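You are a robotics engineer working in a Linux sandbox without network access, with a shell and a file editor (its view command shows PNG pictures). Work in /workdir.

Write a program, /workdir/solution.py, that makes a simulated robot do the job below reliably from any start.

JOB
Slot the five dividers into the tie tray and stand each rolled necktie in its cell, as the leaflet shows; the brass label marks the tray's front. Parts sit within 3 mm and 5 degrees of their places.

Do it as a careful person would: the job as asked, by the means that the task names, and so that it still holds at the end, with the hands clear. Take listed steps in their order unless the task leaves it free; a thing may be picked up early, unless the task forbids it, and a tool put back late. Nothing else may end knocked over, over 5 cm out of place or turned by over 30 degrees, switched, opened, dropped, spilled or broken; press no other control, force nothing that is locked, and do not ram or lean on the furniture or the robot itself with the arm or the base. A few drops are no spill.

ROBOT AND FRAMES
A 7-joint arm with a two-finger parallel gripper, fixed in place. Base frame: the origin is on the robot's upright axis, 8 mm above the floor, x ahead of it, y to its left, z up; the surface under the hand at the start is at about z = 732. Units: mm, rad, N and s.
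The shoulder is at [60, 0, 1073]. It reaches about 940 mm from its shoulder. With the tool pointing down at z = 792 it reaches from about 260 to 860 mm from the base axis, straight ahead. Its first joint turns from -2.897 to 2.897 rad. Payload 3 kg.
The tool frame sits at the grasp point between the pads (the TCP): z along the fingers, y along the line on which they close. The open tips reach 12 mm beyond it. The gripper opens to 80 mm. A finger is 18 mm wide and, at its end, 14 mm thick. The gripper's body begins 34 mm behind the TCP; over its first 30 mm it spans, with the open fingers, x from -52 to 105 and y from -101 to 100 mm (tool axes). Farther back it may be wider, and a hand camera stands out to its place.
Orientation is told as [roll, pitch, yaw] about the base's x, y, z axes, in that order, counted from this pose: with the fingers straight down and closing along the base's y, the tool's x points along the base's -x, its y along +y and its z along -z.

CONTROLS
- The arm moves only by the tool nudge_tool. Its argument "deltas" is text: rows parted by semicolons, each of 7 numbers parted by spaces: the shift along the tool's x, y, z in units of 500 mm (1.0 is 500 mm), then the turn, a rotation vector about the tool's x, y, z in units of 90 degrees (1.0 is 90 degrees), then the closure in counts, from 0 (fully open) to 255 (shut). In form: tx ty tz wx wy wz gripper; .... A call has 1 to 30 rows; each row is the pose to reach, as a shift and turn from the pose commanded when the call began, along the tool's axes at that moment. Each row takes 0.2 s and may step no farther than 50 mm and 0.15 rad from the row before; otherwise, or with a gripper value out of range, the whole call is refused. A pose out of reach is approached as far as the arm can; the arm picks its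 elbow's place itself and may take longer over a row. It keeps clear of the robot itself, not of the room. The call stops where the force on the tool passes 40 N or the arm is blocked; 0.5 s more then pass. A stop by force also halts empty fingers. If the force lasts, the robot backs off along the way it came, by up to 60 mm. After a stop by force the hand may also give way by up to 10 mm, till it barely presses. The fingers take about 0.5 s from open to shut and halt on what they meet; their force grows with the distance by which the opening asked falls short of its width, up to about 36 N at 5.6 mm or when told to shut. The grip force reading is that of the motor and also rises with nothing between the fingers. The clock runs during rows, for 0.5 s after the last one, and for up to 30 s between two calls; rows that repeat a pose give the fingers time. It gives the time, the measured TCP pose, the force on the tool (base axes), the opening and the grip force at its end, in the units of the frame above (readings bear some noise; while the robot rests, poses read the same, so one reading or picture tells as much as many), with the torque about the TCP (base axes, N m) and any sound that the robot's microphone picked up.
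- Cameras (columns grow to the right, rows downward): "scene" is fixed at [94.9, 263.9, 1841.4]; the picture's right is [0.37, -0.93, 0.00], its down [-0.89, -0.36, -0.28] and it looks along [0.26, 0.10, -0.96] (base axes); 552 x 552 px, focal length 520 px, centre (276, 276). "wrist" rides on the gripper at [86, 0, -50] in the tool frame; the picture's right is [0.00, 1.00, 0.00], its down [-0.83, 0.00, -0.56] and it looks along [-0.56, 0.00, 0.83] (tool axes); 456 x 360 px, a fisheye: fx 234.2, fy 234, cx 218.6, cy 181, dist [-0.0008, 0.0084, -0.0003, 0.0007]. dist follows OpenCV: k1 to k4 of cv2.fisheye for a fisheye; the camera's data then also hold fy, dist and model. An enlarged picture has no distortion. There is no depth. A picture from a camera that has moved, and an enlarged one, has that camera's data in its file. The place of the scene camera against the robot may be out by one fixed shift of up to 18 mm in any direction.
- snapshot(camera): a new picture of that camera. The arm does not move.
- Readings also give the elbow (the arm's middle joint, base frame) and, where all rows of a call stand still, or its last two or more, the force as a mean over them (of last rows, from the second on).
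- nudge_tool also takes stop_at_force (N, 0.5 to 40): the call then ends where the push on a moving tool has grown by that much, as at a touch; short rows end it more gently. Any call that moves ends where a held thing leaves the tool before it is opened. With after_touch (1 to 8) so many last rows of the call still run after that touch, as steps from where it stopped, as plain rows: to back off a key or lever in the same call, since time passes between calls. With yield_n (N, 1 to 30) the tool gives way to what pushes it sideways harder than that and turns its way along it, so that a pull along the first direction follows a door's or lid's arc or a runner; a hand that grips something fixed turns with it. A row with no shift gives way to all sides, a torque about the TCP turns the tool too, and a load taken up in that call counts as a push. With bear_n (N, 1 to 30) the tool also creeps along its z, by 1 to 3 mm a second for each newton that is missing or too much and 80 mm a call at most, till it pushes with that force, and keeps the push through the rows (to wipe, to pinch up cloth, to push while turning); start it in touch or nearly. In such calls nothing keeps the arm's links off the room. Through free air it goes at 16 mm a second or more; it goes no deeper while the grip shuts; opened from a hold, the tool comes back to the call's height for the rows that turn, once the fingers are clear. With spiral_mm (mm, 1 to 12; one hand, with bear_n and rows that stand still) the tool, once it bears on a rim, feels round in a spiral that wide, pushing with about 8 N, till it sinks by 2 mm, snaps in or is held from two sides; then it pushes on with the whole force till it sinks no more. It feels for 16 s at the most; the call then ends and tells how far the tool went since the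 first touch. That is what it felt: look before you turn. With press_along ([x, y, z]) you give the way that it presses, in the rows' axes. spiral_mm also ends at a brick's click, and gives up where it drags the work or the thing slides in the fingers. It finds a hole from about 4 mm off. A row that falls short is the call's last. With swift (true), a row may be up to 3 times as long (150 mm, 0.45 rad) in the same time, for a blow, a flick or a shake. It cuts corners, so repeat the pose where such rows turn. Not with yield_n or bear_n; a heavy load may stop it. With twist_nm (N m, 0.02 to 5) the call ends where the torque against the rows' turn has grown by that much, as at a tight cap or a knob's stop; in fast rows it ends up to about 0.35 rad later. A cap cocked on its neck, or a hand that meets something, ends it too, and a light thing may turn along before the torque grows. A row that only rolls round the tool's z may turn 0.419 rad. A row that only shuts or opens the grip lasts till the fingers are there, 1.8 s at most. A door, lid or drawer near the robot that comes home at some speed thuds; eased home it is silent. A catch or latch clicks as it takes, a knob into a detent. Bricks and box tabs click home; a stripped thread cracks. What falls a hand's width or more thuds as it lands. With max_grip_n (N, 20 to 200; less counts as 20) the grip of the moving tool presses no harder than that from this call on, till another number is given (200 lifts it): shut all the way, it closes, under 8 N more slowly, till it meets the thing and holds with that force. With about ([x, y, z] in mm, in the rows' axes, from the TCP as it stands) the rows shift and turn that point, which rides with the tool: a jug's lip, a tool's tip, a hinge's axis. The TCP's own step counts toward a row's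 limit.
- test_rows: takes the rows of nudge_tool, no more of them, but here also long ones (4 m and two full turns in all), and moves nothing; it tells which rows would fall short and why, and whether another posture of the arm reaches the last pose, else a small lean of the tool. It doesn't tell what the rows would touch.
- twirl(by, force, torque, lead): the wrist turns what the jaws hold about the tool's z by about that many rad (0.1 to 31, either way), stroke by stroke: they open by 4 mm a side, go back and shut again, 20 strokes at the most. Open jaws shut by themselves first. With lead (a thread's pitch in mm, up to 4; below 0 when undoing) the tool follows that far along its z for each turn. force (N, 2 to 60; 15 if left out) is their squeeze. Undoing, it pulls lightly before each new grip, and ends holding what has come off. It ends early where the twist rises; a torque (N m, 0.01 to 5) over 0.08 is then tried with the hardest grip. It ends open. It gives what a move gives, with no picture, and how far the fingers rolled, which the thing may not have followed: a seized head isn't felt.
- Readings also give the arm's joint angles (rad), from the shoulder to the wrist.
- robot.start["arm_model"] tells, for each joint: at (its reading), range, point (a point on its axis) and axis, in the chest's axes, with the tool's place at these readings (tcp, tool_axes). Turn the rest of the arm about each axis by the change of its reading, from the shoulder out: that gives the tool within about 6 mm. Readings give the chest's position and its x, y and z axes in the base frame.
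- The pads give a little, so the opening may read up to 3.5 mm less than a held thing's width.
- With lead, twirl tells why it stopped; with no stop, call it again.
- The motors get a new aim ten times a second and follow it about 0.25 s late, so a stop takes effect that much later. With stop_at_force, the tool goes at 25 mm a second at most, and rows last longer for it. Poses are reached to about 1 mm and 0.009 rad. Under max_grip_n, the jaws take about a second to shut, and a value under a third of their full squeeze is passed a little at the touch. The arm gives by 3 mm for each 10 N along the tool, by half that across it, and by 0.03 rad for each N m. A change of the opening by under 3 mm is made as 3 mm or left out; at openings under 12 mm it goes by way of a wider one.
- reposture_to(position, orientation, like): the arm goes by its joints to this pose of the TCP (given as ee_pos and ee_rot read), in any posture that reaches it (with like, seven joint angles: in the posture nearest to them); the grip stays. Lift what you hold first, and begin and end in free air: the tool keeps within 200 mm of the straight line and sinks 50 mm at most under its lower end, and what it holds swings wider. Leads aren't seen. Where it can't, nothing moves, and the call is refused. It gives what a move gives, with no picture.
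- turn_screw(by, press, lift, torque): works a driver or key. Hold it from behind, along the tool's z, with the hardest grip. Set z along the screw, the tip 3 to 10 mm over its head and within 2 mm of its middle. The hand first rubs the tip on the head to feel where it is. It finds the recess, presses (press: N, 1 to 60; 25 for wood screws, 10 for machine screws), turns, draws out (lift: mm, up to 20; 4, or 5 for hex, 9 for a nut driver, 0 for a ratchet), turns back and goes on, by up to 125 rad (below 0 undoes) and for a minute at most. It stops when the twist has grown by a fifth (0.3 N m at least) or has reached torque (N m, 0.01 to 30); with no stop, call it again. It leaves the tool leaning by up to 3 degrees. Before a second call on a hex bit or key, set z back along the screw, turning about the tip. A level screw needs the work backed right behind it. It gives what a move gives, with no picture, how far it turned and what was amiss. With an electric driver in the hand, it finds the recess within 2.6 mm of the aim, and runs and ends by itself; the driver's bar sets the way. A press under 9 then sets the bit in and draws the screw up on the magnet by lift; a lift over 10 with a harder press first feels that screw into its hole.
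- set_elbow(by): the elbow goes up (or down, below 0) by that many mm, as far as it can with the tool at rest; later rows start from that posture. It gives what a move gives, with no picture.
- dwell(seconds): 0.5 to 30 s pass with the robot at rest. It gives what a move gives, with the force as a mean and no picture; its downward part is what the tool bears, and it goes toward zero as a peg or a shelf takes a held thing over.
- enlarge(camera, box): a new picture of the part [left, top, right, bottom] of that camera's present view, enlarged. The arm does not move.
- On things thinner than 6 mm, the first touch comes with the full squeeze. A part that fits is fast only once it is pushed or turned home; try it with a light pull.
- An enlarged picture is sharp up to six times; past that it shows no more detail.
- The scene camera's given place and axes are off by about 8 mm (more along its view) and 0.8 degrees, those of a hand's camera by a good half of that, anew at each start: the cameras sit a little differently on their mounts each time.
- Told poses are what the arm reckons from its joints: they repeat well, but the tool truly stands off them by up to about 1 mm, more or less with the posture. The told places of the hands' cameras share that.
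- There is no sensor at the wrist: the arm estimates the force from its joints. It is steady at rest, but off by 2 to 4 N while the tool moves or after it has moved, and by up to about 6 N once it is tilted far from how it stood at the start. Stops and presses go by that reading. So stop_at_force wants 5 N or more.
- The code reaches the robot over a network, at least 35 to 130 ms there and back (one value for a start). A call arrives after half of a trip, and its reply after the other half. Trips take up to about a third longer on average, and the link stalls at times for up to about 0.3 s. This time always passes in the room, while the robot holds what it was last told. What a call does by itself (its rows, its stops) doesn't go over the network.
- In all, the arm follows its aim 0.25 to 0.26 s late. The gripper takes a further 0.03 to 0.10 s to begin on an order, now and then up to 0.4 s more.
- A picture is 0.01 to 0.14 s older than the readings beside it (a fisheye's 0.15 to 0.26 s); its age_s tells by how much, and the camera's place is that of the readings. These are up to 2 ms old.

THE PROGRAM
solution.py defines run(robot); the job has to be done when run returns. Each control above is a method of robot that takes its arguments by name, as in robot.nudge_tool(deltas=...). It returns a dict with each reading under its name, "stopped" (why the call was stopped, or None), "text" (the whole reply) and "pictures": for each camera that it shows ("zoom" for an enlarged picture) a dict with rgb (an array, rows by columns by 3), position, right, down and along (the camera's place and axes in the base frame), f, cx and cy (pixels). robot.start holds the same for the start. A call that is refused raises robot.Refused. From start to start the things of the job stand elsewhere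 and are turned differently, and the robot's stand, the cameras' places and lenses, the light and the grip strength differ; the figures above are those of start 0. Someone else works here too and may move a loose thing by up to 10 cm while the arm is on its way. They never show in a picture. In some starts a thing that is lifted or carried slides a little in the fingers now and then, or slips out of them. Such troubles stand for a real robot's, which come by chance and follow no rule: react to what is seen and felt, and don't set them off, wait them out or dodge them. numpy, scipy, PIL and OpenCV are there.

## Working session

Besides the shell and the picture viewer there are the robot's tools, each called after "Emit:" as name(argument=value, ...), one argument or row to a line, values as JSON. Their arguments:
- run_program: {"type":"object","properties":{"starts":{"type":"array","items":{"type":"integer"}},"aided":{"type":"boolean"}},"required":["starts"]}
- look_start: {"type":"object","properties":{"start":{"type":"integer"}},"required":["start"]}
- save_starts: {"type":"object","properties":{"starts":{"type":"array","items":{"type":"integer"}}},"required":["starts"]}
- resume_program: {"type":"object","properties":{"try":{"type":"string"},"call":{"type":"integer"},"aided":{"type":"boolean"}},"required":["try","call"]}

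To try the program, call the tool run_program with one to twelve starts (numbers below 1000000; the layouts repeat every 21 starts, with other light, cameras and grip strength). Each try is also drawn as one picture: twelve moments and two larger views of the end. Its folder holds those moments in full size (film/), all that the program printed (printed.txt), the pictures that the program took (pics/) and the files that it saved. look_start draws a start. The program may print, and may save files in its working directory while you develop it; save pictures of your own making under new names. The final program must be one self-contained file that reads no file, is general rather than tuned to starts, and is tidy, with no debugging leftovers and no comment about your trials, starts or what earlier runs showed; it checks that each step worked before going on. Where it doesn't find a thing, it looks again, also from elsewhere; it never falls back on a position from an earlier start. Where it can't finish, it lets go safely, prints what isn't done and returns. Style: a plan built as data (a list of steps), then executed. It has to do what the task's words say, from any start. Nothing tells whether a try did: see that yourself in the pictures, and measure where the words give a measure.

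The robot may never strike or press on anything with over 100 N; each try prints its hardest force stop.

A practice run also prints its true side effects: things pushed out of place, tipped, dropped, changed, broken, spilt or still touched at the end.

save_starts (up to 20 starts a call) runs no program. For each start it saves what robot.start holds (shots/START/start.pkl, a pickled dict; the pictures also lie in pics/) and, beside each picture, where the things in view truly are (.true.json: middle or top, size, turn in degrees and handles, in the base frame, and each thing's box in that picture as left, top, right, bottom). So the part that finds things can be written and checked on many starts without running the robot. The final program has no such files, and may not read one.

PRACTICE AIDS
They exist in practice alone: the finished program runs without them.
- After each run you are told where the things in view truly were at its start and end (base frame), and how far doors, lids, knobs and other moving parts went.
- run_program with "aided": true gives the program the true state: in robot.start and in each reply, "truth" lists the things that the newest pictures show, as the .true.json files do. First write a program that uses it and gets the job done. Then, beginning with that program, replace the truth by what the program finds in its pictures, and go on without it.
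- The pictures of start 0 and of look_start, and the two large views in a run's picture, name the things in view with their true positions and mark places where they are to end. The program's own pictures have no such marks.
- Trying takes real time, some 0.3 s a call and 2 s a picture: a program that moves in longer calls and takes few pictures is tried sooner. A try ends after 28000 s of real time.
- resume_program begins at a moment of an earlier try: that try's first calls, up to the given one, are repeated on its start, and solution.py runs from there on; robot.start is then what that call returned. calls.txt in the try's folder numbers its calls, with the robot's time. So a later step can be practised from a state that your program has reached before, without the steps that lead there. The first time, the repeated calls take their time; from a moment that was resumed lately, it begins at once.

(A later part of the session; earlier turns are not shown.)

```bash
cd /workdir && cat dev/p4_vision.py dev/p5_things.py dev/p5b_strays.py
```

```text
# ---------------------------------------------------------------- fitting outlines to pictures

DARK = np.array([2.0, -2.3, 0.0])           # weights on log colours: the tray against its ground
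WARM = np.array([2.0, 0.0, -2.0])           # light wood against its ground


def logs(rgb):
    return np.log(rgb + 8.0)


def outline(boxes, eye, spacing):
    """Points on the boxes' outlines, with the direction along and the direction outward."""
    points, along, out = [], [], []
    for box in boxes:
        local, axes = apply(inv(box.pose), eye), box.pose[:3, :3].T
        for i, one, other in itertools.product(range(3), (-1, 1), (-1, 1)):
            j, k = (i + 1) % 3, (i + 2) % 3
            if (one * local[j] > box.half[j]) == (other * local[k] > box.half[k]) or box.half[i] < 1.5:
                continue
            count = max(int(2 * box.half[i] / spacing), 2)
            marks = np.linspace(-1, 1, count) * (box.half[i] - min(3, 0.65 * box.half[i]))
            edge = (box.pose[:3, 3] + one * box.half[j] * axes[j] + other * box.half[k] * axes[k]
                    + marks[:, None] * axes[i])
            normal = unit(np.cross(axes[i], edge[0] - eye))
            points.append(edge)
            along += [axes[i]] * count
            out += [normal * np.sign(normal @ (one * axes[j] + other * axes[k]))] * count
    return np.concatenate(points), np.array(along), np.array(out)


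def visible_outline(view, boxes, others, reach, spacing):
    points, along, out = outline(boxes, view.eye, spacing)
    clear = view.inside(view.project(points + reach * out)) & view.inside(view.project(points - reach * out))
    behind = view.eye + 8 * (points + 1.5 * out - view.eye)
    for box in boxes:
        clear &= ~box.hides(view.eye, behind, 0.3)
    for box in [*others, *view.blinds]:
        clear &= ~box.hides(view.eye, behind, 2.5)
    return points[clear], along[clear], out[clear]


def search_probes(view, image, probes, pose, spans, strides):
    """Tries a grid of shifts and turns about z for the most contrast between the two halves of the probes."""
    *lines, yaws = [np.arange(-round(span / stride), round(span / stride) + 1) * stride
                    for span, stride in zip(spans, strides)]
    moves = np.array(list(itertools.product(*lines)))
    best = -np.inf, pose
    for yaw in yaws:
        pixels = view.project(apply(pose @ turn(z=yaw), probes) + (moves @ pose[:3, :3].T)[:, None])
        inner, outer = np.split(np.where(view.inside(pixels), view.sample(pixels, image), np.nan), 2, axis=1)
        scores = np.nan_to_num(np.tanh(1.3 * (inner - outer))).mean(1)
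        if scores.max() > best[0]:
            best = scores.max(), pose @ shift(*moves[scores.argmax()]) @ turn(z=yaw)
    return best[1], best[0]


def search_outline(view, shape, pose, spans, strides, tone, others=(), depth=2.5):
    points, _, out = visible_outline(view, placed(shape, pose), others, depth, 9.0)
    if len(points) < 12:
        return pose, 0.0
    probes = apply(inv(pose), np.concatenate([points - depth * out, points + depth * out]))
    return search_probes(view, blur(logs(view.rgb) @ tone, 1.0), probes, pose, spans, strides)


def measure_outline(view, boxes, others, reach, tone, spacing):
    """How far outward each clearly visible outline point is seen, and how sure that is."""
    points, along, out = visible_outline(view, boxes, others, reach, spacing)
    if not len(points):
        return points, out, np.zeros(0), np.zeros(0)
    pixel = 1 / norm(view.project(points + out) - view.project(points))
    stride = np.maximum(reach, 3 * pixel) / 16
    probes = points[:, None] + (np.arange(-20, 21) * stride[:, None])[..., None] * out[:, None]
    colours = np.mean([view.sample(view.project(probes + side * along[:, None]))
                       for side in (-0.6, -0.3, 0, 0.3, 0.6)], axis=0)
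    slope = ndimage.gaussian_filter1d(colours, 1.3, axis=1, order=1) / (colours.mean(1, keepdims=True) + 8)
    strength = (norm(slope) + np.abs(slope @ WARM) if tone is None else -slope @ tone)
    strength *= np.maximum(1, 0.7 * pixel / stride)[:, None]
    rows = np.arange(len(points))
    best = 4 + np.argmax(strength[:, 4:-4] * np.exp(-0.5 * np.linspace(-1, 1, 33) ** 2), axis=1)
    best += np.argmax([strength[rows, best + k] for k in range(-2, 3)], axis=0) - 2
    before, peak, after = (strength[rows, best + k] for k in (-1, 0, 1))
    fine = np.clip(0.5 * (after - before) / np.maximum(2 * peak - before - after, 1e-6), -1, 1)
    return points, out, np.where(peak > 0.04, (best - 20 + fine) * stride, 99.0), np.hypot(0.4 * pixel, 0.04)


def leverage(frame, points, out):
    """How a small step of the frame moves outline points outward."""
    axes = frame[:3, :3]
    return np.hstack([out @ axes, np.cross(points - frame[:3, 3], out) @ axes])


def fit_pose(measure, pose, freedom, reaches):
    """The pose that agrees best with measured offsets, and the share of them that it explains."""
    prior = np.diag(1 / np.maximum(freedom, 1e-6) ** 2)
    total = np.zeros(6)
    for reach in reaches:
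        points, out, offset, noise = (np.concatenate(part) for part in zip(*measure(pose, reach)))
        if len(points) < 12:
            return pose, 0.0
        slope, step = leverage(pose, points, out), np.zeros(6)
        for scale in (1, 0.6, 0.35, 0.25, 0.25):
            width = np.maximum(scale * reach, 2 * noise)
            weight = 1 / (noise * (1 + ((offset - slope @ step) / width) ** 2)) ** 2
            step = np.linalg.solve(slope.T @ (slope * weight[:, None]) + prior,
                                   slope.T @ (weight * offset) - prior @ total)
        pose, total = pose @ step_pose(step), total + step
    return pose, np.mean(np.abs(offset - slope @ step) < 0.3 + 2 * noise)


def fit_outline(views, shape, pose, freedom, tone, others=(), reaches=(3, 2, 1.2, 1.2), spacing=4.0):
    def measure(guess, reach):
        return [measure_outline(view, placed(shape, guess), others, reach, tone, spacing) for view in views]
    return fit_pose(measure, pose, freedom, reaches)


def peaks(scores, gap, count):
    """Rows and columns of the highest local maxima."""
    found = np.argwhere(scores == ndimage.maximum_filter(scores, gap))
    return found[np.argsort(-scores[tuple(found.T)])[:count]]


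def find_shape(view, shape, table, tone, others=()):
    """Looks for a shape anywhere on the table; returns its likeliest pose and the contrast there."""
    middle = view.on_level(np.full(2, len(view.rgb) / 2), table + 20)
    colours, valid, points = view.flatten(shift(*middle), 520, 4)
    image = logs(colours) @ tone
    image = (np.clip(image - np.median(image[valid]), 0, 0.7) * valid).astype(np.float32)
    yaws = np.arange(0, 2 * np.pi, 0.09)
    scores = []
    for yaw in yaws:
        grid = apply(turn(z=-yaw), square_grid(184, 4))
        gap = np.min([box.distance(grid + [0, 0, box.pose[2, 3]]) for box in shape], axis=0)
        cover = (gap < 3).astype(np.float32)
        scores.append(cv2.filter2D(image, -1, blur(cover, 1) - blur(cover, 4), borderType=cv2.BORDER_CONSTANT))
    scores = np.array(scores)
    guesses = [shift(*points[row, column, :2], table) @ turn(z=yaws[scores[:, row, column].argmax()] + flip)
               for row, column in peaks(scores.max(0), 7, 3) for flip in (0, np.pi)]
    return max((search_outline(view, shape, guess, (12, 12, 0, 0.06), (3, 3, 1, 0.03), tone, others)
                for guess in guesses), key=lambda found: found[1])


def calibrate(views, tray):
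    """Solves for the tray's pose and the wrist camera's seat from views with different hand poses."""
    correction = np.eye(4)
    arm_error = np.diag(1 / np.repeat([0.3, 0.0007], 3) ** 2)
    prior = np.diag(1 / np.array([50, 50, 50, 1e-6, 1e-6, 1, 4, 4, 4, 0.01, 0.01, 0.01]) ** 2)
    seen = []
    for view in views:
        pose, _ = search_outline(view, WALLS, tray, (18, 18, 12, 0.03), (2, 2, 4, 0.015), DARK)
        pose, share = fit_outline([view], TRAY, pose, [10, 10, 10, 0.02, 0.02, 0.05], DARK)
        if share > 0.6:
            points, out, offset, noise = measure_outline(view, placed(TRAY, pose), (), 1.2, DARK, 4.0)
            slope = (leverage(view.pose, points, out) / noise[:, None])[np.abs(offset) < 1]
            seen.append((view.told, inv(pose) @ view.pose, inv(inv(slope.T @ slope / 9) + inv(arm_error))))
    if len(seen) < 4:
        raise Trouble("the tray was not seen well enough to calibrate the wrist camera")
    for _ in range(8):
        normal, pull = prior.copy(), -prior @ np.r_[np.zeros(6), pose_step(correction)]
        misfits = []
        for told, camera, weight in seen:
            def miss(step):
                return pose_step(inv(told @ correction @ step_pose(step[6:])) @ tray @ step_pose(step[:6]) @ camera)
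            error = miss(np.zeros(12))
            slope = np.column_stack([(miss(1e-5 * axis) - error) / 1e-5 for axis in np.eye(12)])
            normal += slope.T @ weight @ slope
            pull -= slope.T @ weight @ error
            misfits.append(np.sqrt(error @ weight @ error / 6))
        step = np.linalg.solve(normal, pull)
        tray, correction = tray @ step_pose(step[:6]), correction @ step_pose(step[6:])
    return tray, correction, max(misfits)


# ---------------------------------------------------------------- the leaflet

LEAFLET_FACE = shift(z=133) @ turn(x=np.pi / 3)
LEAFLET = Box((-214, -154, -25), (214, 154, 2), LEAFLET_FACE)


def leaflet_probes():
    """Pairs of white paper and darker points: across the leaflet's border and its three dark drawings."""
    light, dark = [], []
    for x, y, half_x, half_y, way in ((0, 0, 213, 152, -1), (154, -88, 46, 36, 1), (52, -82, 30, 22, 1),
                                      (-154, 35, 34, 20, 1)):
        depth = way * (4 if half_x > 40 else 13)
        for share, side in itertools.product(np.linspace(-0.8, 0.8, 9 if way < 0 else 3), (-1, 1)):
            for probes, step in ((light, depth), (dark, -way * 6)):
                probes += [(x + share * half_x, y + side * (half_y + step), 0),
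                           (x + side * (half_x + step), y + share * half_y, 0)]
    return apply(LEAFLET_FACE, light + dark)


def find_leaflet(view, guess, span, swing):
    image = 2 * logs(view.rgb).mean(2)
    pixel = view.f / norm(guess[:3, 3] - view.eye)
    pose, _ = search_probes(view, 2 * blur(image, 6 * pixel), leaflet_probes(), guess,
                            (span, span, 0, swing), (10, 10, 1, 0.06))
    return search_probes(view, blur(image, 2 * pixel), leaflet_probes(), pose, (16, 16, 0, 0.06), (2, 2, 1, 0.015))


# ---------------------------------------------------------------- a divider's upper edge, seen from close by

def find_end(view, end, span):
    """Moves a frame on the end of a divider's upper edge (x along the edge) to where that end is seen."""
    marks = np.linspace(-1, 1, 8)
    probes = [probe for out in (-0.6, 0.6) for mark in marks
              for probe in ((6 + 4 * mark, -2 - out, 0), (6 + 4 * mark, 2 + out, 0), (-out, mark, 0))]
    image = blur(logs(view.rgb) @ (WARM / 2 + 0.3), 0.4 * view.f / norm(end[:3, 3] - view.eye))
    return search_probes(view, image, probes, end, (span, 7, 0, 0), (0.25, 0.25, 1, 1))


def edge_profile(view, spot, lower=0.0):
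    """The pattern of edges across a divider's upper edge, supposing it lay lower than a frame on it."""
    eye = apply(inv(spot), view.eye)
    strip = np.stack(np.meshgrid(np.linspace(-3, 3, 25), np.linspace(-3.5, 3.5, 281), 0), -1)[:, :, 0]
    colours = view.sample(view.project(apply(spot, strip - lower * eye / eye[2]))).mean(1)
    change = np.sqrt(norm(ndimage.gaussian_filter1d(logs(colours), 2, axis=0, order=1)))
    return unit(change - change.mean())


def divider_has_slid(before, after, spot):
    """Compares two pictures of a spot (in the tool frame) on a held divider, by how wide its edge looks."""
    depths = np.arange(-10, 16, 0.5)
    matches = np.dot([edge_profile(after, after.tool @ spot, depth) for depth in depths],
                     edge_profile(before, before.tool @ spot))
    log("  slid?", depths[matches.argmax()], matches.max())  #dev
    return abs(depths[matches.argmax()]) > 2 or matches.max() < 0.3


# ---------------------------------------------------------------- the ties (a tie's frame lies on its top)

PITCH = 5.56                                # of the roll's spiral, whose tail points along -x


def seam_radius(angle):
    return 0.55 + PITCH * angle / (2 * np.pi)


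def spiral_pattern(grid):
    """How a tie's top is shaded: dark in the seam and in the middle."""
    radius = norm(grid[..., :2])
    turns = (radius - seam_radius(np.arctan2(grid[..., 1], grid[..., 0]) % (2 * np.pi))) / PITCH
    shade = np.where(turns < 0, 1, np.exp(-0.5 * ((turns - np.round(turns)) * PITCH / 0.6) ** 2))
    return ((blur(shade, 4) - shade) * (radius < 19)).astype(np.float32)


SPIRAL_YAWS = np.arange(24) * np.pi / 12
SPIRALS = [spiral_pattern(apply(turn(z=-yaw), square_grid(19, 0.5))) for yaw in SPIRAL_YAWS]


def shade_of(rgb):
    return np.log(rgb.max(-1) - 0.3 * rgb.min(-1) + 8).astype(np.float32)


def detail_of(view, frame, half):
    colours, valid, points = view.flatten(frame, half, 0.5)
    shade = shade_of(colours)
    return np.clip(blur(shade, 0.8) - blur(shade, 4), -0.15, 0.08) * valid, points


def tie_has_slid(before, after, top):
    """Compares two pictures of a held tie's top (in the tool frame)."""
    one, other = (unit(detail_of(view, view.tool @ top, 14)[0].ravel()) for view in (before, after))
    log("  slid?", one @ other)  #dev
    return one @ other < 0.3


def search_spiral(view, frame, span):
    """The tie top that matches best in the xy plane of a frame, and the correlation."""
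    detail, points = detail_of(view, frame, span + 19)
    power = cv2.matchTemplate(detail ** 2, np.float32(SPIRALS[0] != 0), cv2.TM_CCORR)
    scores = np.array([cv2.matchTemplate(detail, pattern / np.linalg.norm(pattern), cv2.TM_CCORR)
                       for pattern in SPIRALS]) / np.sqrt(np.maximum(power, 0) + 0.1)
    yaw, row, column = np.unravel_index(scores.argmax(), scores.shape)
    return shift(*points[row + 38, column + 38] - frame[:3, 3]) @ frame @ turn(z=SPIRAL_YAWS[yaw]), scores.max()


def top_colour(view, top):
    colours, valid, points = view.flatten(top, 18, 1.0)
    radius = norm(points - top[:3, 3])
    return np.median(colours[(radius > 8) & (radius < 18)], axis=0)


def seam_points(angles, beyond=0.0):
    radii = seam_radius(angles) + beyond
    return np.stack([radii * np.cos(angles), radii * np.sin(angles), 0 * radii], -1)


def measure_seam(view, top, reach):
    """How far outward the seam is seen from where a tie top would have it."""
    angles = np.linspace(2.2 * np.pi, 6.9 * np.pi, 100)
    points = apply(top, seam_points(angles))
    along = unit(apply(top, seam_points(angles + 0.01)) - points)
    out = np.cross(along, top[:3, 2])
    offsets = np.linspace(-reach, reach, 49)
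    probes = points[:, None] + offsets[:, None] * out[:, None]
    colours = np.mean([view.sample(view.project(probes + side * along[:, None])) for side in (-0.4, 0, 0.4)], axis=0)
    dips = ndimage.gaussian_filter1d(shade_of(colours), 4, axis=1, order=2, mode="nearest", truncate=8)
    pixel = 1 / norm(view.project(points + out) - view.project(points))
    across = np.cross(along, points - view.eye)
    found = points, across / (across * out).sum(1, keepdims=True), offsets[dips.argmax(1)], np.hypot(0.3 * pixel, 0.08)
    return [part[view.shows(points)] for part in found]


def measure_tail(view, top):
    """The angle by which the tail's end lies ahead of where a tie top would have it, or None."""
    angles = np.linspace(-0.39, 0.39, 105)
    probes = apply(top, seam_points(7 * np.pi + angles, np.linspace(1.5, 3.9, 9)[:, None]))
    change = norm(ndimage.gaussian_filter1d(logs(view.sample(view.project(probes)).mean(0)), 1.5, axis=0, order=1))
    edges = ((change > max(0.022, 4 * np.median(change[:40]), 0.3 * change.max()))
             & (change == ndimage.maximum_filter1d(change, 9)))
    return angles[edges.argmax()] if edges.any() and view.shows(probes[:, 40:65]).all() else None


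def fit_spiral(view, top, freedom):
    """The pose of a tie top near the given one, the share of its seam that fits, and whether its tail shows."""
    for reach in (2.5, 1.5, 1.5):
        top, share = fit_pose(lambda guess, span: [measure_seam(view, guess, span)], top, [*freedom, 0], [reach])
        tail = measure_tail(view, top)
        top = top @ turn(z=tail or 0.0)
    return top, share, tail is not None


def spot_ties(view, level, others=()):
    """Points on a level where the picture shows a dark middle in an even disc."""
    middle = view.on_level(np.full(2, len(view.rgb) / 2), level)
    colours, valid, points = view.flatten(shift(*middle), 360, 1.5)
    image = logs(colours).astype(np.float32)
    radius = norm(square_grid(30, 1.5))
    ring = np.float32((radius > 8) & (radius < 18))
    mean = cv2.filter2D(image, -1, ring / ring.sum())
    spread = np.sqrt(np.maximum(cv2.filter2D(blur(image, 1) ** 2, -1, ring / ring.sum()) - mean ** 2, 0).mean(2))
    shade = shade_of(colours)
    dip = cv2.erode(blur(shade, 1.2), np.uint8((radius > 9) & (radius < 17))) - blur(shade, 1.2)
    scores = np.where(valid, dip - spread, -1)
    found = [points[row, column] for row, column in peaks(scores, 27, 25) if scores[row, column] > 0.08]
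    return [point for point in found if view.shows(point[None], others)[0]]


# ---------------------------------------------------------------- parts that have fallen, in any pose

def likeness(colours, colour):
    """How well log colours fit a thing's own, in light or shade."""
    gap = colours - colour
    light = gap.mean(-1)
    hue_spread = 0.12 + 0.2 * norm(colour - colour.mean())
    return np.exp(-0.5 * ((norm(gap - light[..., None]) / hue_spread) ** 2 + (light / 0.7) ** 2))


def border_score(view, inner, outer, colour):
    """For rows of point pairs: how surely the inner ones lie on a thing of that colour and the outer ones beside it."""
    inner, outer = view.project(inner), view.project(outer)
    own, beside = view.sample(inner, view.soft), view.sample(outer, view.soft)
    return (likeness(own, colour) * np.tanh(3 * norm(own - beside)) * view.inside(inner) * view.inside(outer)).mean(1)


def tie_score(views, centres, axes, colour, within, beyond):
    """Scores guesses at a tie by points so far within and beyond its outline."""
    angles = np.r_[(np.arange(16) + 0.5) * np.pi / 8, [0, np.pi] * 3][:, None]
    heights = np.r_[np.sign(np.sin(angles[:16, 0])), np.repeat([-0.6, 0, 0.6], 2)][:, None] * TIE_HEIGHT / 2
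    centres, axes, score = centres[:, None], axes[:, None], 0
    for view in views:
        ray = unit(centres - view.eye)
        side = unit(np.cross(axes, ray))
        out = np.cos(angles) * side + np.sin(angles) * np.cross(ray, side)
        border = centres + heights * axes + 23 * unit(out - (out * axes).sum(-1, keepdims=True) * axes)
        score += border_score(view, border - within * out, border + beyond * out, colour)
    return score / len(views)


def find_fallen_tie(views, tie, colour, middle, span, others):
    """The likeliest pose of a tie within a span round a point of the table, either end up, and its score."""
    grid = (square_grid(span, 8)[:, :, None] + np.outer(np.arange(24, 100, 8), [0, 0, 1]) + middle).reshape(-1, 3)
    grid = grid[np.min([box.distance(grid) for box in others], axis=0) > 17]
    scores = sum(tie_score([view], grid, unit(grid - view.eye + 1), colour, 2, 20) for view in views)
    chance, best = np.random.default_rng(0), (np.eye(4), 0.0)
    for _ in range(5):
        start = grid[scores.argmax()]
        scores[norm(grid - start) < 30] = 0
        centres, axes = np.tile(start, (40, 1)), np.zeros((40, 3))
        for spread, swing, depth in ((7, 1, 7), (4, 0.25, 6), (3, 0.15, 5), (2, 0.1, 4), (1.5, 0.06, 3), (1, 0.04, 3)):
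            centres = np.repeat(centres, 50, 0) + spread * chance.normal(size=(2000, 3))
            axes = unit(np.repeat(axes, 50, 0) + swing * chance.normal(size=(2000, 3)))
            free = np.min([box.distance(centres) for box in others] + [centres[:, 2] - middle[2]], axis=0) > 21
            fits = tie_score(views, centres, axes, colour, depth, depth) * free
            centres, axes = centres[np.argsort(-fits)[:40]], axes[np.argsort(-fits)[:40]]
        axis = np.linalg.svd(axes)[2][0]
        upright = turn(*Rotation.align_vectors([axis * np.sign(axis[2])], [[0, 0, 1]])[0].as_rotvec())
        log("   tie guess", start, centres.mean(0), axis, fits.max())  #dev
        if fits.max() > best[1]:
            best = shift(*centres.mean(0)) @ upright @ inv(tie.box.pose), fits.max()
    return best


def straight_edges(views, colour, table):
    """Long edges of that colour in the first view, placed in space by the other views; the surest first."""
    top, found = views[0], []
    heights = table + np.array(list(itertools.product(np.arange(1, 85, 1.5), repeat=2)))
    shares = np.linspace(0.05, 0.95, 10)[:, None]
    for tone in (np.full(3, 0.6), WARM):
        image = np.clip(128 + 70 * (top.soft - colour) @ tone, 0, 255).astype(np.uint8)
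        segments = cv2.createLineSegmentDetector().detect(image)[0]
        for pixels in [] if segments is None else segments.reshape(-1, 2, 2):
            ends = top.on_level(pixels, heights[..., None])
            ends = ends[np.abs(unit(ends[:, 1] - ends[:, 0])[:, 2]) < 0.6]
            points = ends[:, :1] + shares * (ends[:, 1:] - ends[:, :1])
            for side in (-2, 2) if norm(ends[0, 1] - ends[0, 0]) > 40 else ():
                out = side * unit(np.cross(ends[:, 1:] - ends[:, :1], [0, 0, 1]))
                if border_score(top, (points - out)[:1], (points + out)[:1], colour)[0] > 0.2:
                    scores = sum(border_score(view, points - out, points + out, colour) for view in views)
                    found.append((scores.max(), ends[scores.argmax()]))
    return [ends for _, ends in sorted(found, key=lambda edge: -edge[0])]


def divider_score(views, divider, poses, colour, depth):
    half, poses = divider.length / 2, np.array(poses)
    inner, outer = (np.array([(x, 0, z) for x in np.linspace(8 - half, half - 8, 12) for z in (-out, 32 + out)]
                             + [(side * (half + out), 0, z) for side in (-1, 1) for z in (6, 13, 19, 26)])
                    @ poses[:, :3, :3].transpose(0, 2, 1) + poses[:, None, :3, 3] for out in (-depth, depth))
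    return np.mean([border_score(view, inner, outer, colour) for view in views], axis=0)


def find_fallen_divider(views, divider, colour, table, others, slots):
    """The likeliest pose of a divider, lying anyhow or standing in one of the slots, and its score."""
    families = [[slot @ shift(x) for x in np.arange(-60, 61, 2)] for slot in slots]
    edges = [ends for ends in straight_edges(views, colour, table)
             if min(box.distance(np.linspace(*ends, 5)[1:4]).max() for box in others) > 1.5]
    for first, last in edges[:16]:
        frame = shift(*(first + last) / 2) @ turn(*Rotation.align_vectors([last - first], [[1, 0, 0]])[0].as_rotvec())
        play = abs(divider.length - norm(last - first)) / 2 + 4
        rolls = [frame @ turn(x=roll) for roll in np.arange(0, 2 * np.pi, 0.1)]
        families.append(np.concatenate([rolls @ shift(x) for x in np.arange(-play, play, 4)]))
    best = np.eye(4), 0.0
    for poses in families:
        scores = divider_score(views, divider, poses, colour, 3)
        if scores.max() > max(0.15, 0.8 * best[1]):
            pose, share = fit_outline(views, [divider.box], poses[scores.argmax()], [5, 5, 5, 0.2, 0.05, 0.05], None, others)
            score = share * divider_score(views, divider, [pose], colour, 3)[0]
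            log("   divider guess", S(pose), scores.max(), share, score, clearance([pose], divider.box.skin(8) * [1, 0, 1], others)[0])  #dev
            inside = np.min([box.distance(apply(pose, divider.box.skin(8) * [1, 0, 1])) for box in others], axis=0) < 0
            if score > best[1] and inside.mean() < 0.2:
                best = pose, score
    notches = np.array(divider.notches)[:, None] + np.outer([-4, 0, 4], [0, 0, 1])
    ways = [best[0], best[0] @ shift(z=DIVIDER_HEIGHT) @ turn(x=np.pi)]
    cuts = [np.mean([border_score(view, apply(way, notches + [x, 0, 0]), apply(way, notches), colour)
                     for view in views for x in (-7, 7)]) for way in ways]
    log("   notches", cuts)  #dev
    return ways[np.argmax(cuts)], best[1]
```

```bash
cd /workdir && cat dev/p6_bench.py
```

```text
# ---------------------------------------------------------------- knowing where things are

ROUGH_TABLE = 735.0                         # only for the first looks; the tray then gives the height
HOVER = 135.0                               # height of the TCP over the table between two places
WIDE = [((-0.85, -0.95), (0.85, 0.75))]
SURVEY_STOPS = [(-0.4, 420), (-0.4, 700), (-0.85, 680), (-0.95, 420), (0.1, 380), (0.05, 700),
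                (0.55, 680), (0.7, 400), (-0.2, 560), (-0.65, 560), (-1.3, 560)]
HALVES = [((-1.0, -0.75), (0.12, 0.37)), ((-0.12, -0.75), (1.0, 0.37))]

Sighting = collections.namedtuple("Sighting", "pose tint tail_is_sure")


class Bench:
    """Keeps track of the things on the table and moves the hand among them."""

    def __init__(self, robot):
        self.arm = Arm(robot)
        self.table = ROUGH_TABLE
        self.frames = {"table": np.eye(4), "loose": np.eye(4)}
        self.rests = {}                     # part -> (the frame that holds it or "hand", its pose there)
        self.last_seen = {}                 # part -> where it was when it went missing
        self.tints = {tie: tie.tint for tie in TIES}
        self.table_colour = None
        self.known_table = None             # the area within which things stood at first
        scene = robot.start["pictures"]["scene"]
        self.ahead = bearing(scene["position"] + np.multiply(
            scene["along"], (ROUGH_TABLE - scene["position"][2]) / scene["along"][2]))

    def holder(self, part):
        return self.rests.get(part, [None])[0]

    def parts_in(self, holder):
        return [part for part in DIVIDERS + TIES if self.holder(part) == holder]

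    @property
    def held(self):
        return next(iter(self.parts_in("hand")), None)

    def pose_of(self, part):
        holder, pose = self.rests[part]
        return (self.arm.pose if holder == "hand" else self.frames[holder]) @ pose

    def box_of(self, part):
        return part.box.at(self.pose_of(part))

    def lose(self, part):
        self.last_seen[part] = self.box_of(part).pose[:2, 3]
        del self.rests[part]

    def contents(self, holder, skip=()):
        return [part.box.at(self.rests[part][1]) for part in self.parts_in(holder) if part not in skip]

    def obstacles(self, *skip):
        boxes = []
        for name, frame in self.frames.items():
            shape = {"tray": WALLS, "rack": RACK, "leaflet": [LEAFLET]}.get(name, [])
            boxes += placed(([] if name in skip else shape) + self.contents(name, skip), frame)
        return boxes

    def screens(self, *skip):
        """Everything that may hide something from the camera."""
        return self.obstacles(*skip) + placed(self.contents("hand", skip), self.arm.pose)

    def room(self, poses, opening, *skip):
        """For each pose, how far hand and wrist stay from the table and the things on it."""
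        ground = Box((-2000, -2000, 0), (2000, 2000, self.table))
        floor = Box((-INNER[0], -INNER[1], 0), (*INNER, FLOOR), self.frames["tray"])
        wrists = np.array([wrist_of(pose)[2] for pose in poses]) - self.table - TIE_HEIGHT - WRIST_RADIUS
        return np.minimum(clearance(poses, hand_skin(round(opening)), self.obstacles(*skip) + [ground, floor]), wrists)

    # ------------------------------------------------------------ moving

    def route(self, goal):
        """A clear way to the goal, drawn in or raised where need be; None if there is none."""
        here, load = self.arm.aim, self.contents("hand")
        skin = np.concatenate([hand_skin(round(max(self.arm.width, self.arm.opening)))] + [box.skin(10) for box in load])
        obstacles = self.obstacles()
        ends = clearance([here, goal], skin, obstacles)
        if not in_reach(goal) or ends[1] < 3:
            return None
        for inward, upward in ((0, 0), (0, 30), (60, 0), (60, 40), (160, 50), (300, 200)):
            stops = [here]
            for end in (here, goal) if inward + upward else ():
                polar = to_polar(end)
                polar[1:3] = max(polar[1] - inward, min(polar[1], 380)), polar[2] + upward
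                stops.append(from_polar(*polar))
            poses = [pose for one, other in zip(stops, stops[1:] + [goal]) for pose in arc(one, other)]
            if (min(map(reach_left, poses)) > 0 and clearance(poses, skin, obstacles).min() > min(18, ends.min() - 2)
                    and self.arm.can_follow(poses)):
                return poses + [goal] * 2
        return None

    def try_travel(self, *goals):
        """Goes to the first of the goals that can be reached; False if there is none."""
        self.arm.raise_elbow()
        poses = next(filter(None, map(self.route, goals)), None)
        stopped = poses and self.arm.send(poses)
        if stopped:
            raise Trouble(f"the arm was stopped on its way ({stopped})")
        return poses is not None

    def travel(self, *goals):
        if not self.try_travel(*goals):
            raise Trouble("there is no clear way for the hand")

    def move(self, *goals, **options):
        stopped = self.arm.line(*goals, **options)
        if stopped:
            raise Trouble(f"the hand was stopped ({stopped})")

    def vantages(self, target, height, spins=(0.0,), lean=0.25, slant=0.2):
        """Hand poses from which the camera sees the target from that height, the best first."""
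        for inward, spin in itertools.product((0, 50, 100, 160, -70), spins):
            heading = turn(z=bearing(target) + spin)
            hand = heading @ turn(y=lean) @ DOWN
            eye = target + apply(heading, [-height * np.tan(slant), 0, height + abs(inward) / 2])
            pose = shift(*eye - apply(hand, self.arm.mount[:3, 3]) - apply(turn(z=bearing(target)), [inward, 0, 0])) @ hand
            if in_reach(pose) and self.room([pose], FULL_OPEN)[0] > 20:
                yield pose

    # ------------------------------------------------------------ finding things

    def sweep(self, stops, windows=WIDE):
        """Wide pictures from above everything, at pairs of bearing (from straight ahead) and radius."""
        for angle, radius in stops:
            if self.try_travel(from_polar(self.ahead + angle, radius, self.table + 335, 0, 0.25)):
                for window in windows:
                    yield self.arm.window(*window)

    def find_tray(self):
        for view in self.sweep([(0, 480), (0.3, 600), (-0.3, 600), (0.6, 450), (-0.6, 450)]):
            pose, _ = find_shape(view, WALLS, self.table, DARK)
            pose, _ = search_outline(view, WALLS, pose, (8, 8, 20, 0.03), (2, 2, 5, 0.015), DARK)
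            pose, share = fit_outline([view], WALLS, pose, [5, 5, 10, 0, 0, 0.03], DARK)
            log("find tray", share, S(pose))  #dev
            if share > 0.6:
                self.frames["tray"], self.ahead = pose, bearing(pose[:3, 3])
                return
        raise Trouble("the tray was not found")

    def find_leaflet(self):
        guess = shift(*self.frames["tray"][:3, 3]) @ turn(z=self.ahead - np.pi / 2) @ shift(y=320)
        for view in self.sweep([(0, 600), (-0.3, 620), (0.3, 620), (0, 740)]):
            pose, contrast = find_leaflet(view, guess, 280, 0.96)
            log("find leaflet", contrast, S(inv(guess) @ pose)); keep("leaflet", view, pose)  #dev
            if contrast > 0.28:
                self.frames["leaflet"] = pose
                return
        raise Trouble("the leaflet was not found")

    def find_rack(self):
        shape = RACK + self.contents("rack")
        for view in self.sweep([(0.5, 580), (0.8, 500), (0.2, 680), (-0.5, 580), (1.1, 580)]):
            pose, contrast = find_shape(view, shape, self.table, WARM, self.obstacles("rack", *DIVIDERS))
            pose, share = fit_outline([view], shape, pose, [5, 5, 0, 0, 0, 0.03], WARM)
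            log("find rack", contrast, share, S(pose)); keep("rack", view, pose)  #dev
            if contrast > 0.22 and share > 0.55:
                self.frames["rack"] = pose
                return
        raise Trouble("the rack was not found")

    def calibrate_camera(self):
        tray, views = self.frames["tray"], []
        for spin, lean, height in ((-1.4, 0.25, 270), (0, 0, 230), (0, 0.55, 300), (1.5, 0.3, 270),
                                   (3.0, 0.45, 320), (3.0, 0.15, 280)):
            self.travel(*self.vantages(apply(tray, [0, 0, RIM]), height, [spin, 0.8 * spin], lean, 0.45 - lean))
            views.append(self.arm.look(Box((-160, -125, 0), (160, 125, RIM), tray).skin(80)))
        tray, correction, misfit = calibrate(views, tray)
        log("calibrate", misfit, S(correction), off(self, "tray", tray))  #dev
        if misfit > 2.5:
            raise Trouble("the looks at the tray do not agree")
        self.frames["tray"], self.table, self.arm.correction = tray, tray[2, 3], correction

    def sight(self, name, span=0):
        """Measures anew where the tray or the rack stands, from where the hand is."""
        shape, tone = (TRAY, DARK) if name == "tray" else (RACK + self.contents("rack"), WARM)
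        own = [] if name == "tray" else self.parts_in("rack")
        pose = self.frames[name]
        before = pose  #dev
        view = self.arm.look(Box((-165 - span, -135 - span, 0), (165 + span, 135 + span, RIM), pose).skin(60))
        screens = self.screens(name, *own)
        if span:
            pose, _ = search_outline(view, shape, pose, (span, span, 0, 0.7), (5, 5, 1, 0.05), tone, screens, 3.5)
        pose, contrast = search_outline(view, shape, pose, (12, 12, 0, 0.06), (2, 2, 1, 0.02), tone, screens)
        pose, share = fit_outline([view], shape, pose, [3, 3, 0, 0, 0, 0.02], tone, screens)
        log("sight", name, contrast, share, S(inv(before) @ pose), off(self, name, pose)); keep("sight" + name, view, pose)  #dev
        if contrast < 0.2 or share < 0.4:
            raise Trouble(f"the {name} is not where it was")
        self.frames[name] = pose
        return view

    def find_again(self, name):
        """Looks from higher up, all round the place where the tray or the rack stood."""
        for height, spin in ((330, 0), (380, 1.0), (380, -1.0)):
            try:
                self.travel(*self.vantages(self.frames[name][:3, 3], height, [spin], 0.45, 0.1))
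                self.sight(name, 125)
                return self.sight(name)
            except Trouble:
                continue
        raise Trouble(f"the {name} was not found again")

    def find_front(self):
        """Turns the tray's frame so that the brass label lies at -y."""
        tray = self.frames["tray"]
        for side in sorted((tray, tray @ turn(z=np.pi)), key=lambda side: norm(apply(side, [0, -100, 0]) - SHOULDER)):
            facing = wrap(yaw_of(side) + np.pi / 2 - self.ahead)
            self.frames["tray"] = side
            self.travel(*self.vantages(apply(side, [0, -108, 20]), 230, [facing, 0.7 * facing], 0.0, 0.5))
            view = self.sight("tray")
            wall = np.stack(np.meshgrid(np.arange(-90, 91, 3), [-108.5], np.arange(12, 27, 2)), -1)[0]
            points = apply(self.frames["tray"], wall)
            green, clear = logs(view.sample(view.project(points)))[..., 1], view.shows(points, self.screens())
            label, wood = green[clear & (np.abs(wall[..., 0]) < 28)], green[clear & (np.abs(wall[..., 0]) > 45)]
            if min(len(label), len(wood)) > 40:
                log("label", np.median(label) - np.median(wood), len(label), len(wood))  #dev
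                if np.median(label) - np.median(wood) < 0.3:
                    self.frames["tray"] = self.frames["tray"] @ turn(z=np.pi)
                return
        raise Trouble("the brass label was not seen")

    def sight_end(self, divider, pose, span):
        """Corrects a standing divider's pose along its length, by a close look at the end under the camera."""
        end = pose @ shift(-divider.length / 2, 0, DIVIDER_HEIGHT)
        view = self.arm.look(apply(end, square_grid(span + 10, span + 10)))
        found, contrast = find_end(view, end, span)
        log("end", contrast, S(inv(end) @ found), off(self, divider, pose @ shift((inv(end) @ found)[0, 3]))); keep("end", view, end, found)  #dev
        if contrast < 0.1:
            self.lose(divider)
            raise Trouble(f"the {divider.name} is not where it was")
        self.tints.setdefault(divider, logs(view.flatten(found @ shift(6), 1, 0.5)[0].mean((0, 1))) - self.table_colour)
        return pose @ shift((inv(end) @ found)[0, 3])

    def examine_tie(self, pose, span=14.0):
        """A close look at the end of a tie that faces the camera; None if there is no tie near that pose."""
        eye = (self.arm.pose @ self.arm.camera)[:3, 3]
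        face = max((pose, pose @ shift(z=-TIE_HEIGHT) @ turn(x=np.pi)), key=lambda end: apply(inv(end), eye)[2])
        view = self.arm.look(apply(face, square_grid(span + 26, span + 26)))
        (top, match), (bottom, mirrored) = (search_spiral(view, face @ turn(x=flip), span) for flip in (0, np.pi))
        if max(match, mirrored) < 0.5:
            log("  no tie at", face[:3, 3], match, mirrored); keep("notie", view, face)  #dev
            return None
        end, share, tail_shows = fit_spiral(view, top if match > mirrored else bottom, [5, 5, 0.5, 0, 0])
        eye_height, end_height = apply(inv(face), [view.eye, end[:3, 3]])[:, 2]
        end[:3, 3] = view.eye + (end[:3, 3] - view.eye) * eye_height / (eye_height - end_height)
        log("  tie", match, mirrored, share, tail_shows, off(self, "tie", end))  #dev
        return Sighting(end if match > mirrored else end @ shift(z=TIE_HEIGHT),
                        logs(top_colour(view, end)) - self.table_colour, tail_shows and apply(inv(end), view.eye)[1] > 0)

    def new_ties(self, view, known):
        """Sightings of the ties that stand on the table in a picture, apart from those at known poses."""
        hidden = self.screens(*self.parts_in("table")) + [Box((-142, -108, 0), (142, 108, 70), self.frames["tray"])]
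        spots = [shift(*spot) for spot in spot_ties(view, self.table + TIE_HEIGHT, hidden)
                 if all(norm(spot[:2] - pose[:2, 3]) > 12 for pose in known)]
        return [found for found in map(self.examine_tie, spots)
                if found and all(norm((found.pose - pose)[:2, 3]) > 12 for pose in known)]

    def find_ties(self):
        """Finds the ties that stand on the table and tells them apart by colour."""
        for tie in self.parts_in("table"):
            self.lose(tie)
        wanted, found = [tie for tie in TIES if tie not in self.rests], []
        for view in self.sweep(SURVEY_STOPS if wanted else [], HALVES):
            if self.table_colour is None:
                self.table_colour = logs(np.median(view.rgb[100:-100], axis=(0, 1)))
            found += self.new_ties(view, [sighting.pose for sighting in found])
            if len(found) >= len(wanted):
                break
        if not found:
            return
        differences = np.array([[sighting.tint - self.tints[tie] for tie in wanted] for sighting in found])
        cast = np.zeros(3)
        for _ in range(3):
            rows, columns = optimize.linear_sum_assignment(norm(differences - cast) ** 2)
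            cast = np.median(differences[rows, columns], axis=0) * (len(rows) > 4)
        for row, column in zip(rows, columns):
            self.rests[wanted[column]], self.tints[wanted[column]] = ("table", found[row].pose), found[row].tint
            log("TINT", wanted[column].name, found[row][1], found[row][1] - cast, off(self, wanted[column], found[row][0]))  #dev

    def look_round(self, region):
        """Pictures of a region from above and from all sides that the arm can get to."""
        middle, views = region.pose[:3, 3], []
        for spin, lean, slant in ((0, 0.5, 0.05), (-1.4, 0.1, 0.5), (0, 0.1, 0.55), (1.5, 0.1, 0.5), (2.9, 0.1, 0.45)):
            if self.try_travel(*self.vantages(middle, 290, [spin, 0.8 * spin], lean, slant)):
                views.append(self.arm.look(region.skin(100)))
        return views

    def spot_stray(self, part, middle, span):
        """The pose of a part that lies anyhow within a span round a point, or None."""
        middle = np.r_[middle, self.table]
        views = self.look_round(Box((-span, -span, 0), (span, span, 50), shift(*middle)))
        colour, others = self.tints[part] + self.table_colour, self.obstacles()
        keep("stray", part.name, colour, middle, span, [(type(b).__name__, b.half, b.pose) for b in others], dict(self.frames), STATE["truth"], *views)  #dev
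        if len(views) < 2:
            return None
        if part in TIES:
            pose, score = find_fallen_tie(views, part, colour, middle, span, others)
        else:
            slots = self.frames["rack"] @ part.in_rack, self.frames["tray"] @ part.in_tray
            pose, score = find_fallen_divider(views, part, colour, self.table, others, slots)
        log("stray", part.name, len(views), score, S(pose), off(self, part, pose))  #dev
        return pose if score > 0.25 else None

    def find_stray(self, part):
        """Looks for a part where it was last seen and then all over the table, and takes a closer look at it."""
        places = [from_polar(self.ahead + angle, radius, 0)[:2, 3] for angle, radius in SURVEY_STOPS[:8]]
        last = self.last_seen.get(part, places[0])
        for place in [last] + sorted(places, key=lambda place: norm(place - last)):
            pose = self.spot_stray(part, place, 200)
            if pose is not None:
                pose = self.spot_stray(part, (pose @ part.box.pose)[:2, 3], 0.7 * part.box.half.max() + 35)
            if pose is not None:
                self.rests[part] = self.settle(part, pose)
                return
        raise Trouble(f"the {part.name} was not found")

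    def settle(self, part, pose):
        """What holds a part that was found in a pose, and its pose there."""
        middle = (pose @ part.box.pose)[:3, 3]
        if part in DIVIDERS:
            for holder, slot, play in (("tray", part.in_tray, 1.8), ("rack", part.in_rack, 5)):
                if part.box.at(self.frames[holder] @ slot).distance(part.box.at(pose).skin(300)).max() < play and pose[2, 2] > 0:
                    return holder, slot
        elif pose[2, 2] > 0.97:
            in_tray = (np.abs(apply(inv(self.frames["tray"]), middle)[:2]) < INNER).all()
            top = self.table + FLOOR * in_tray + TIE_HEIGHT
            if abs(pose[2, 3] - top) < 7:
                return "loose" if in_tray else "table", shift(*middle[:2], top)
        return "loose", pose
```

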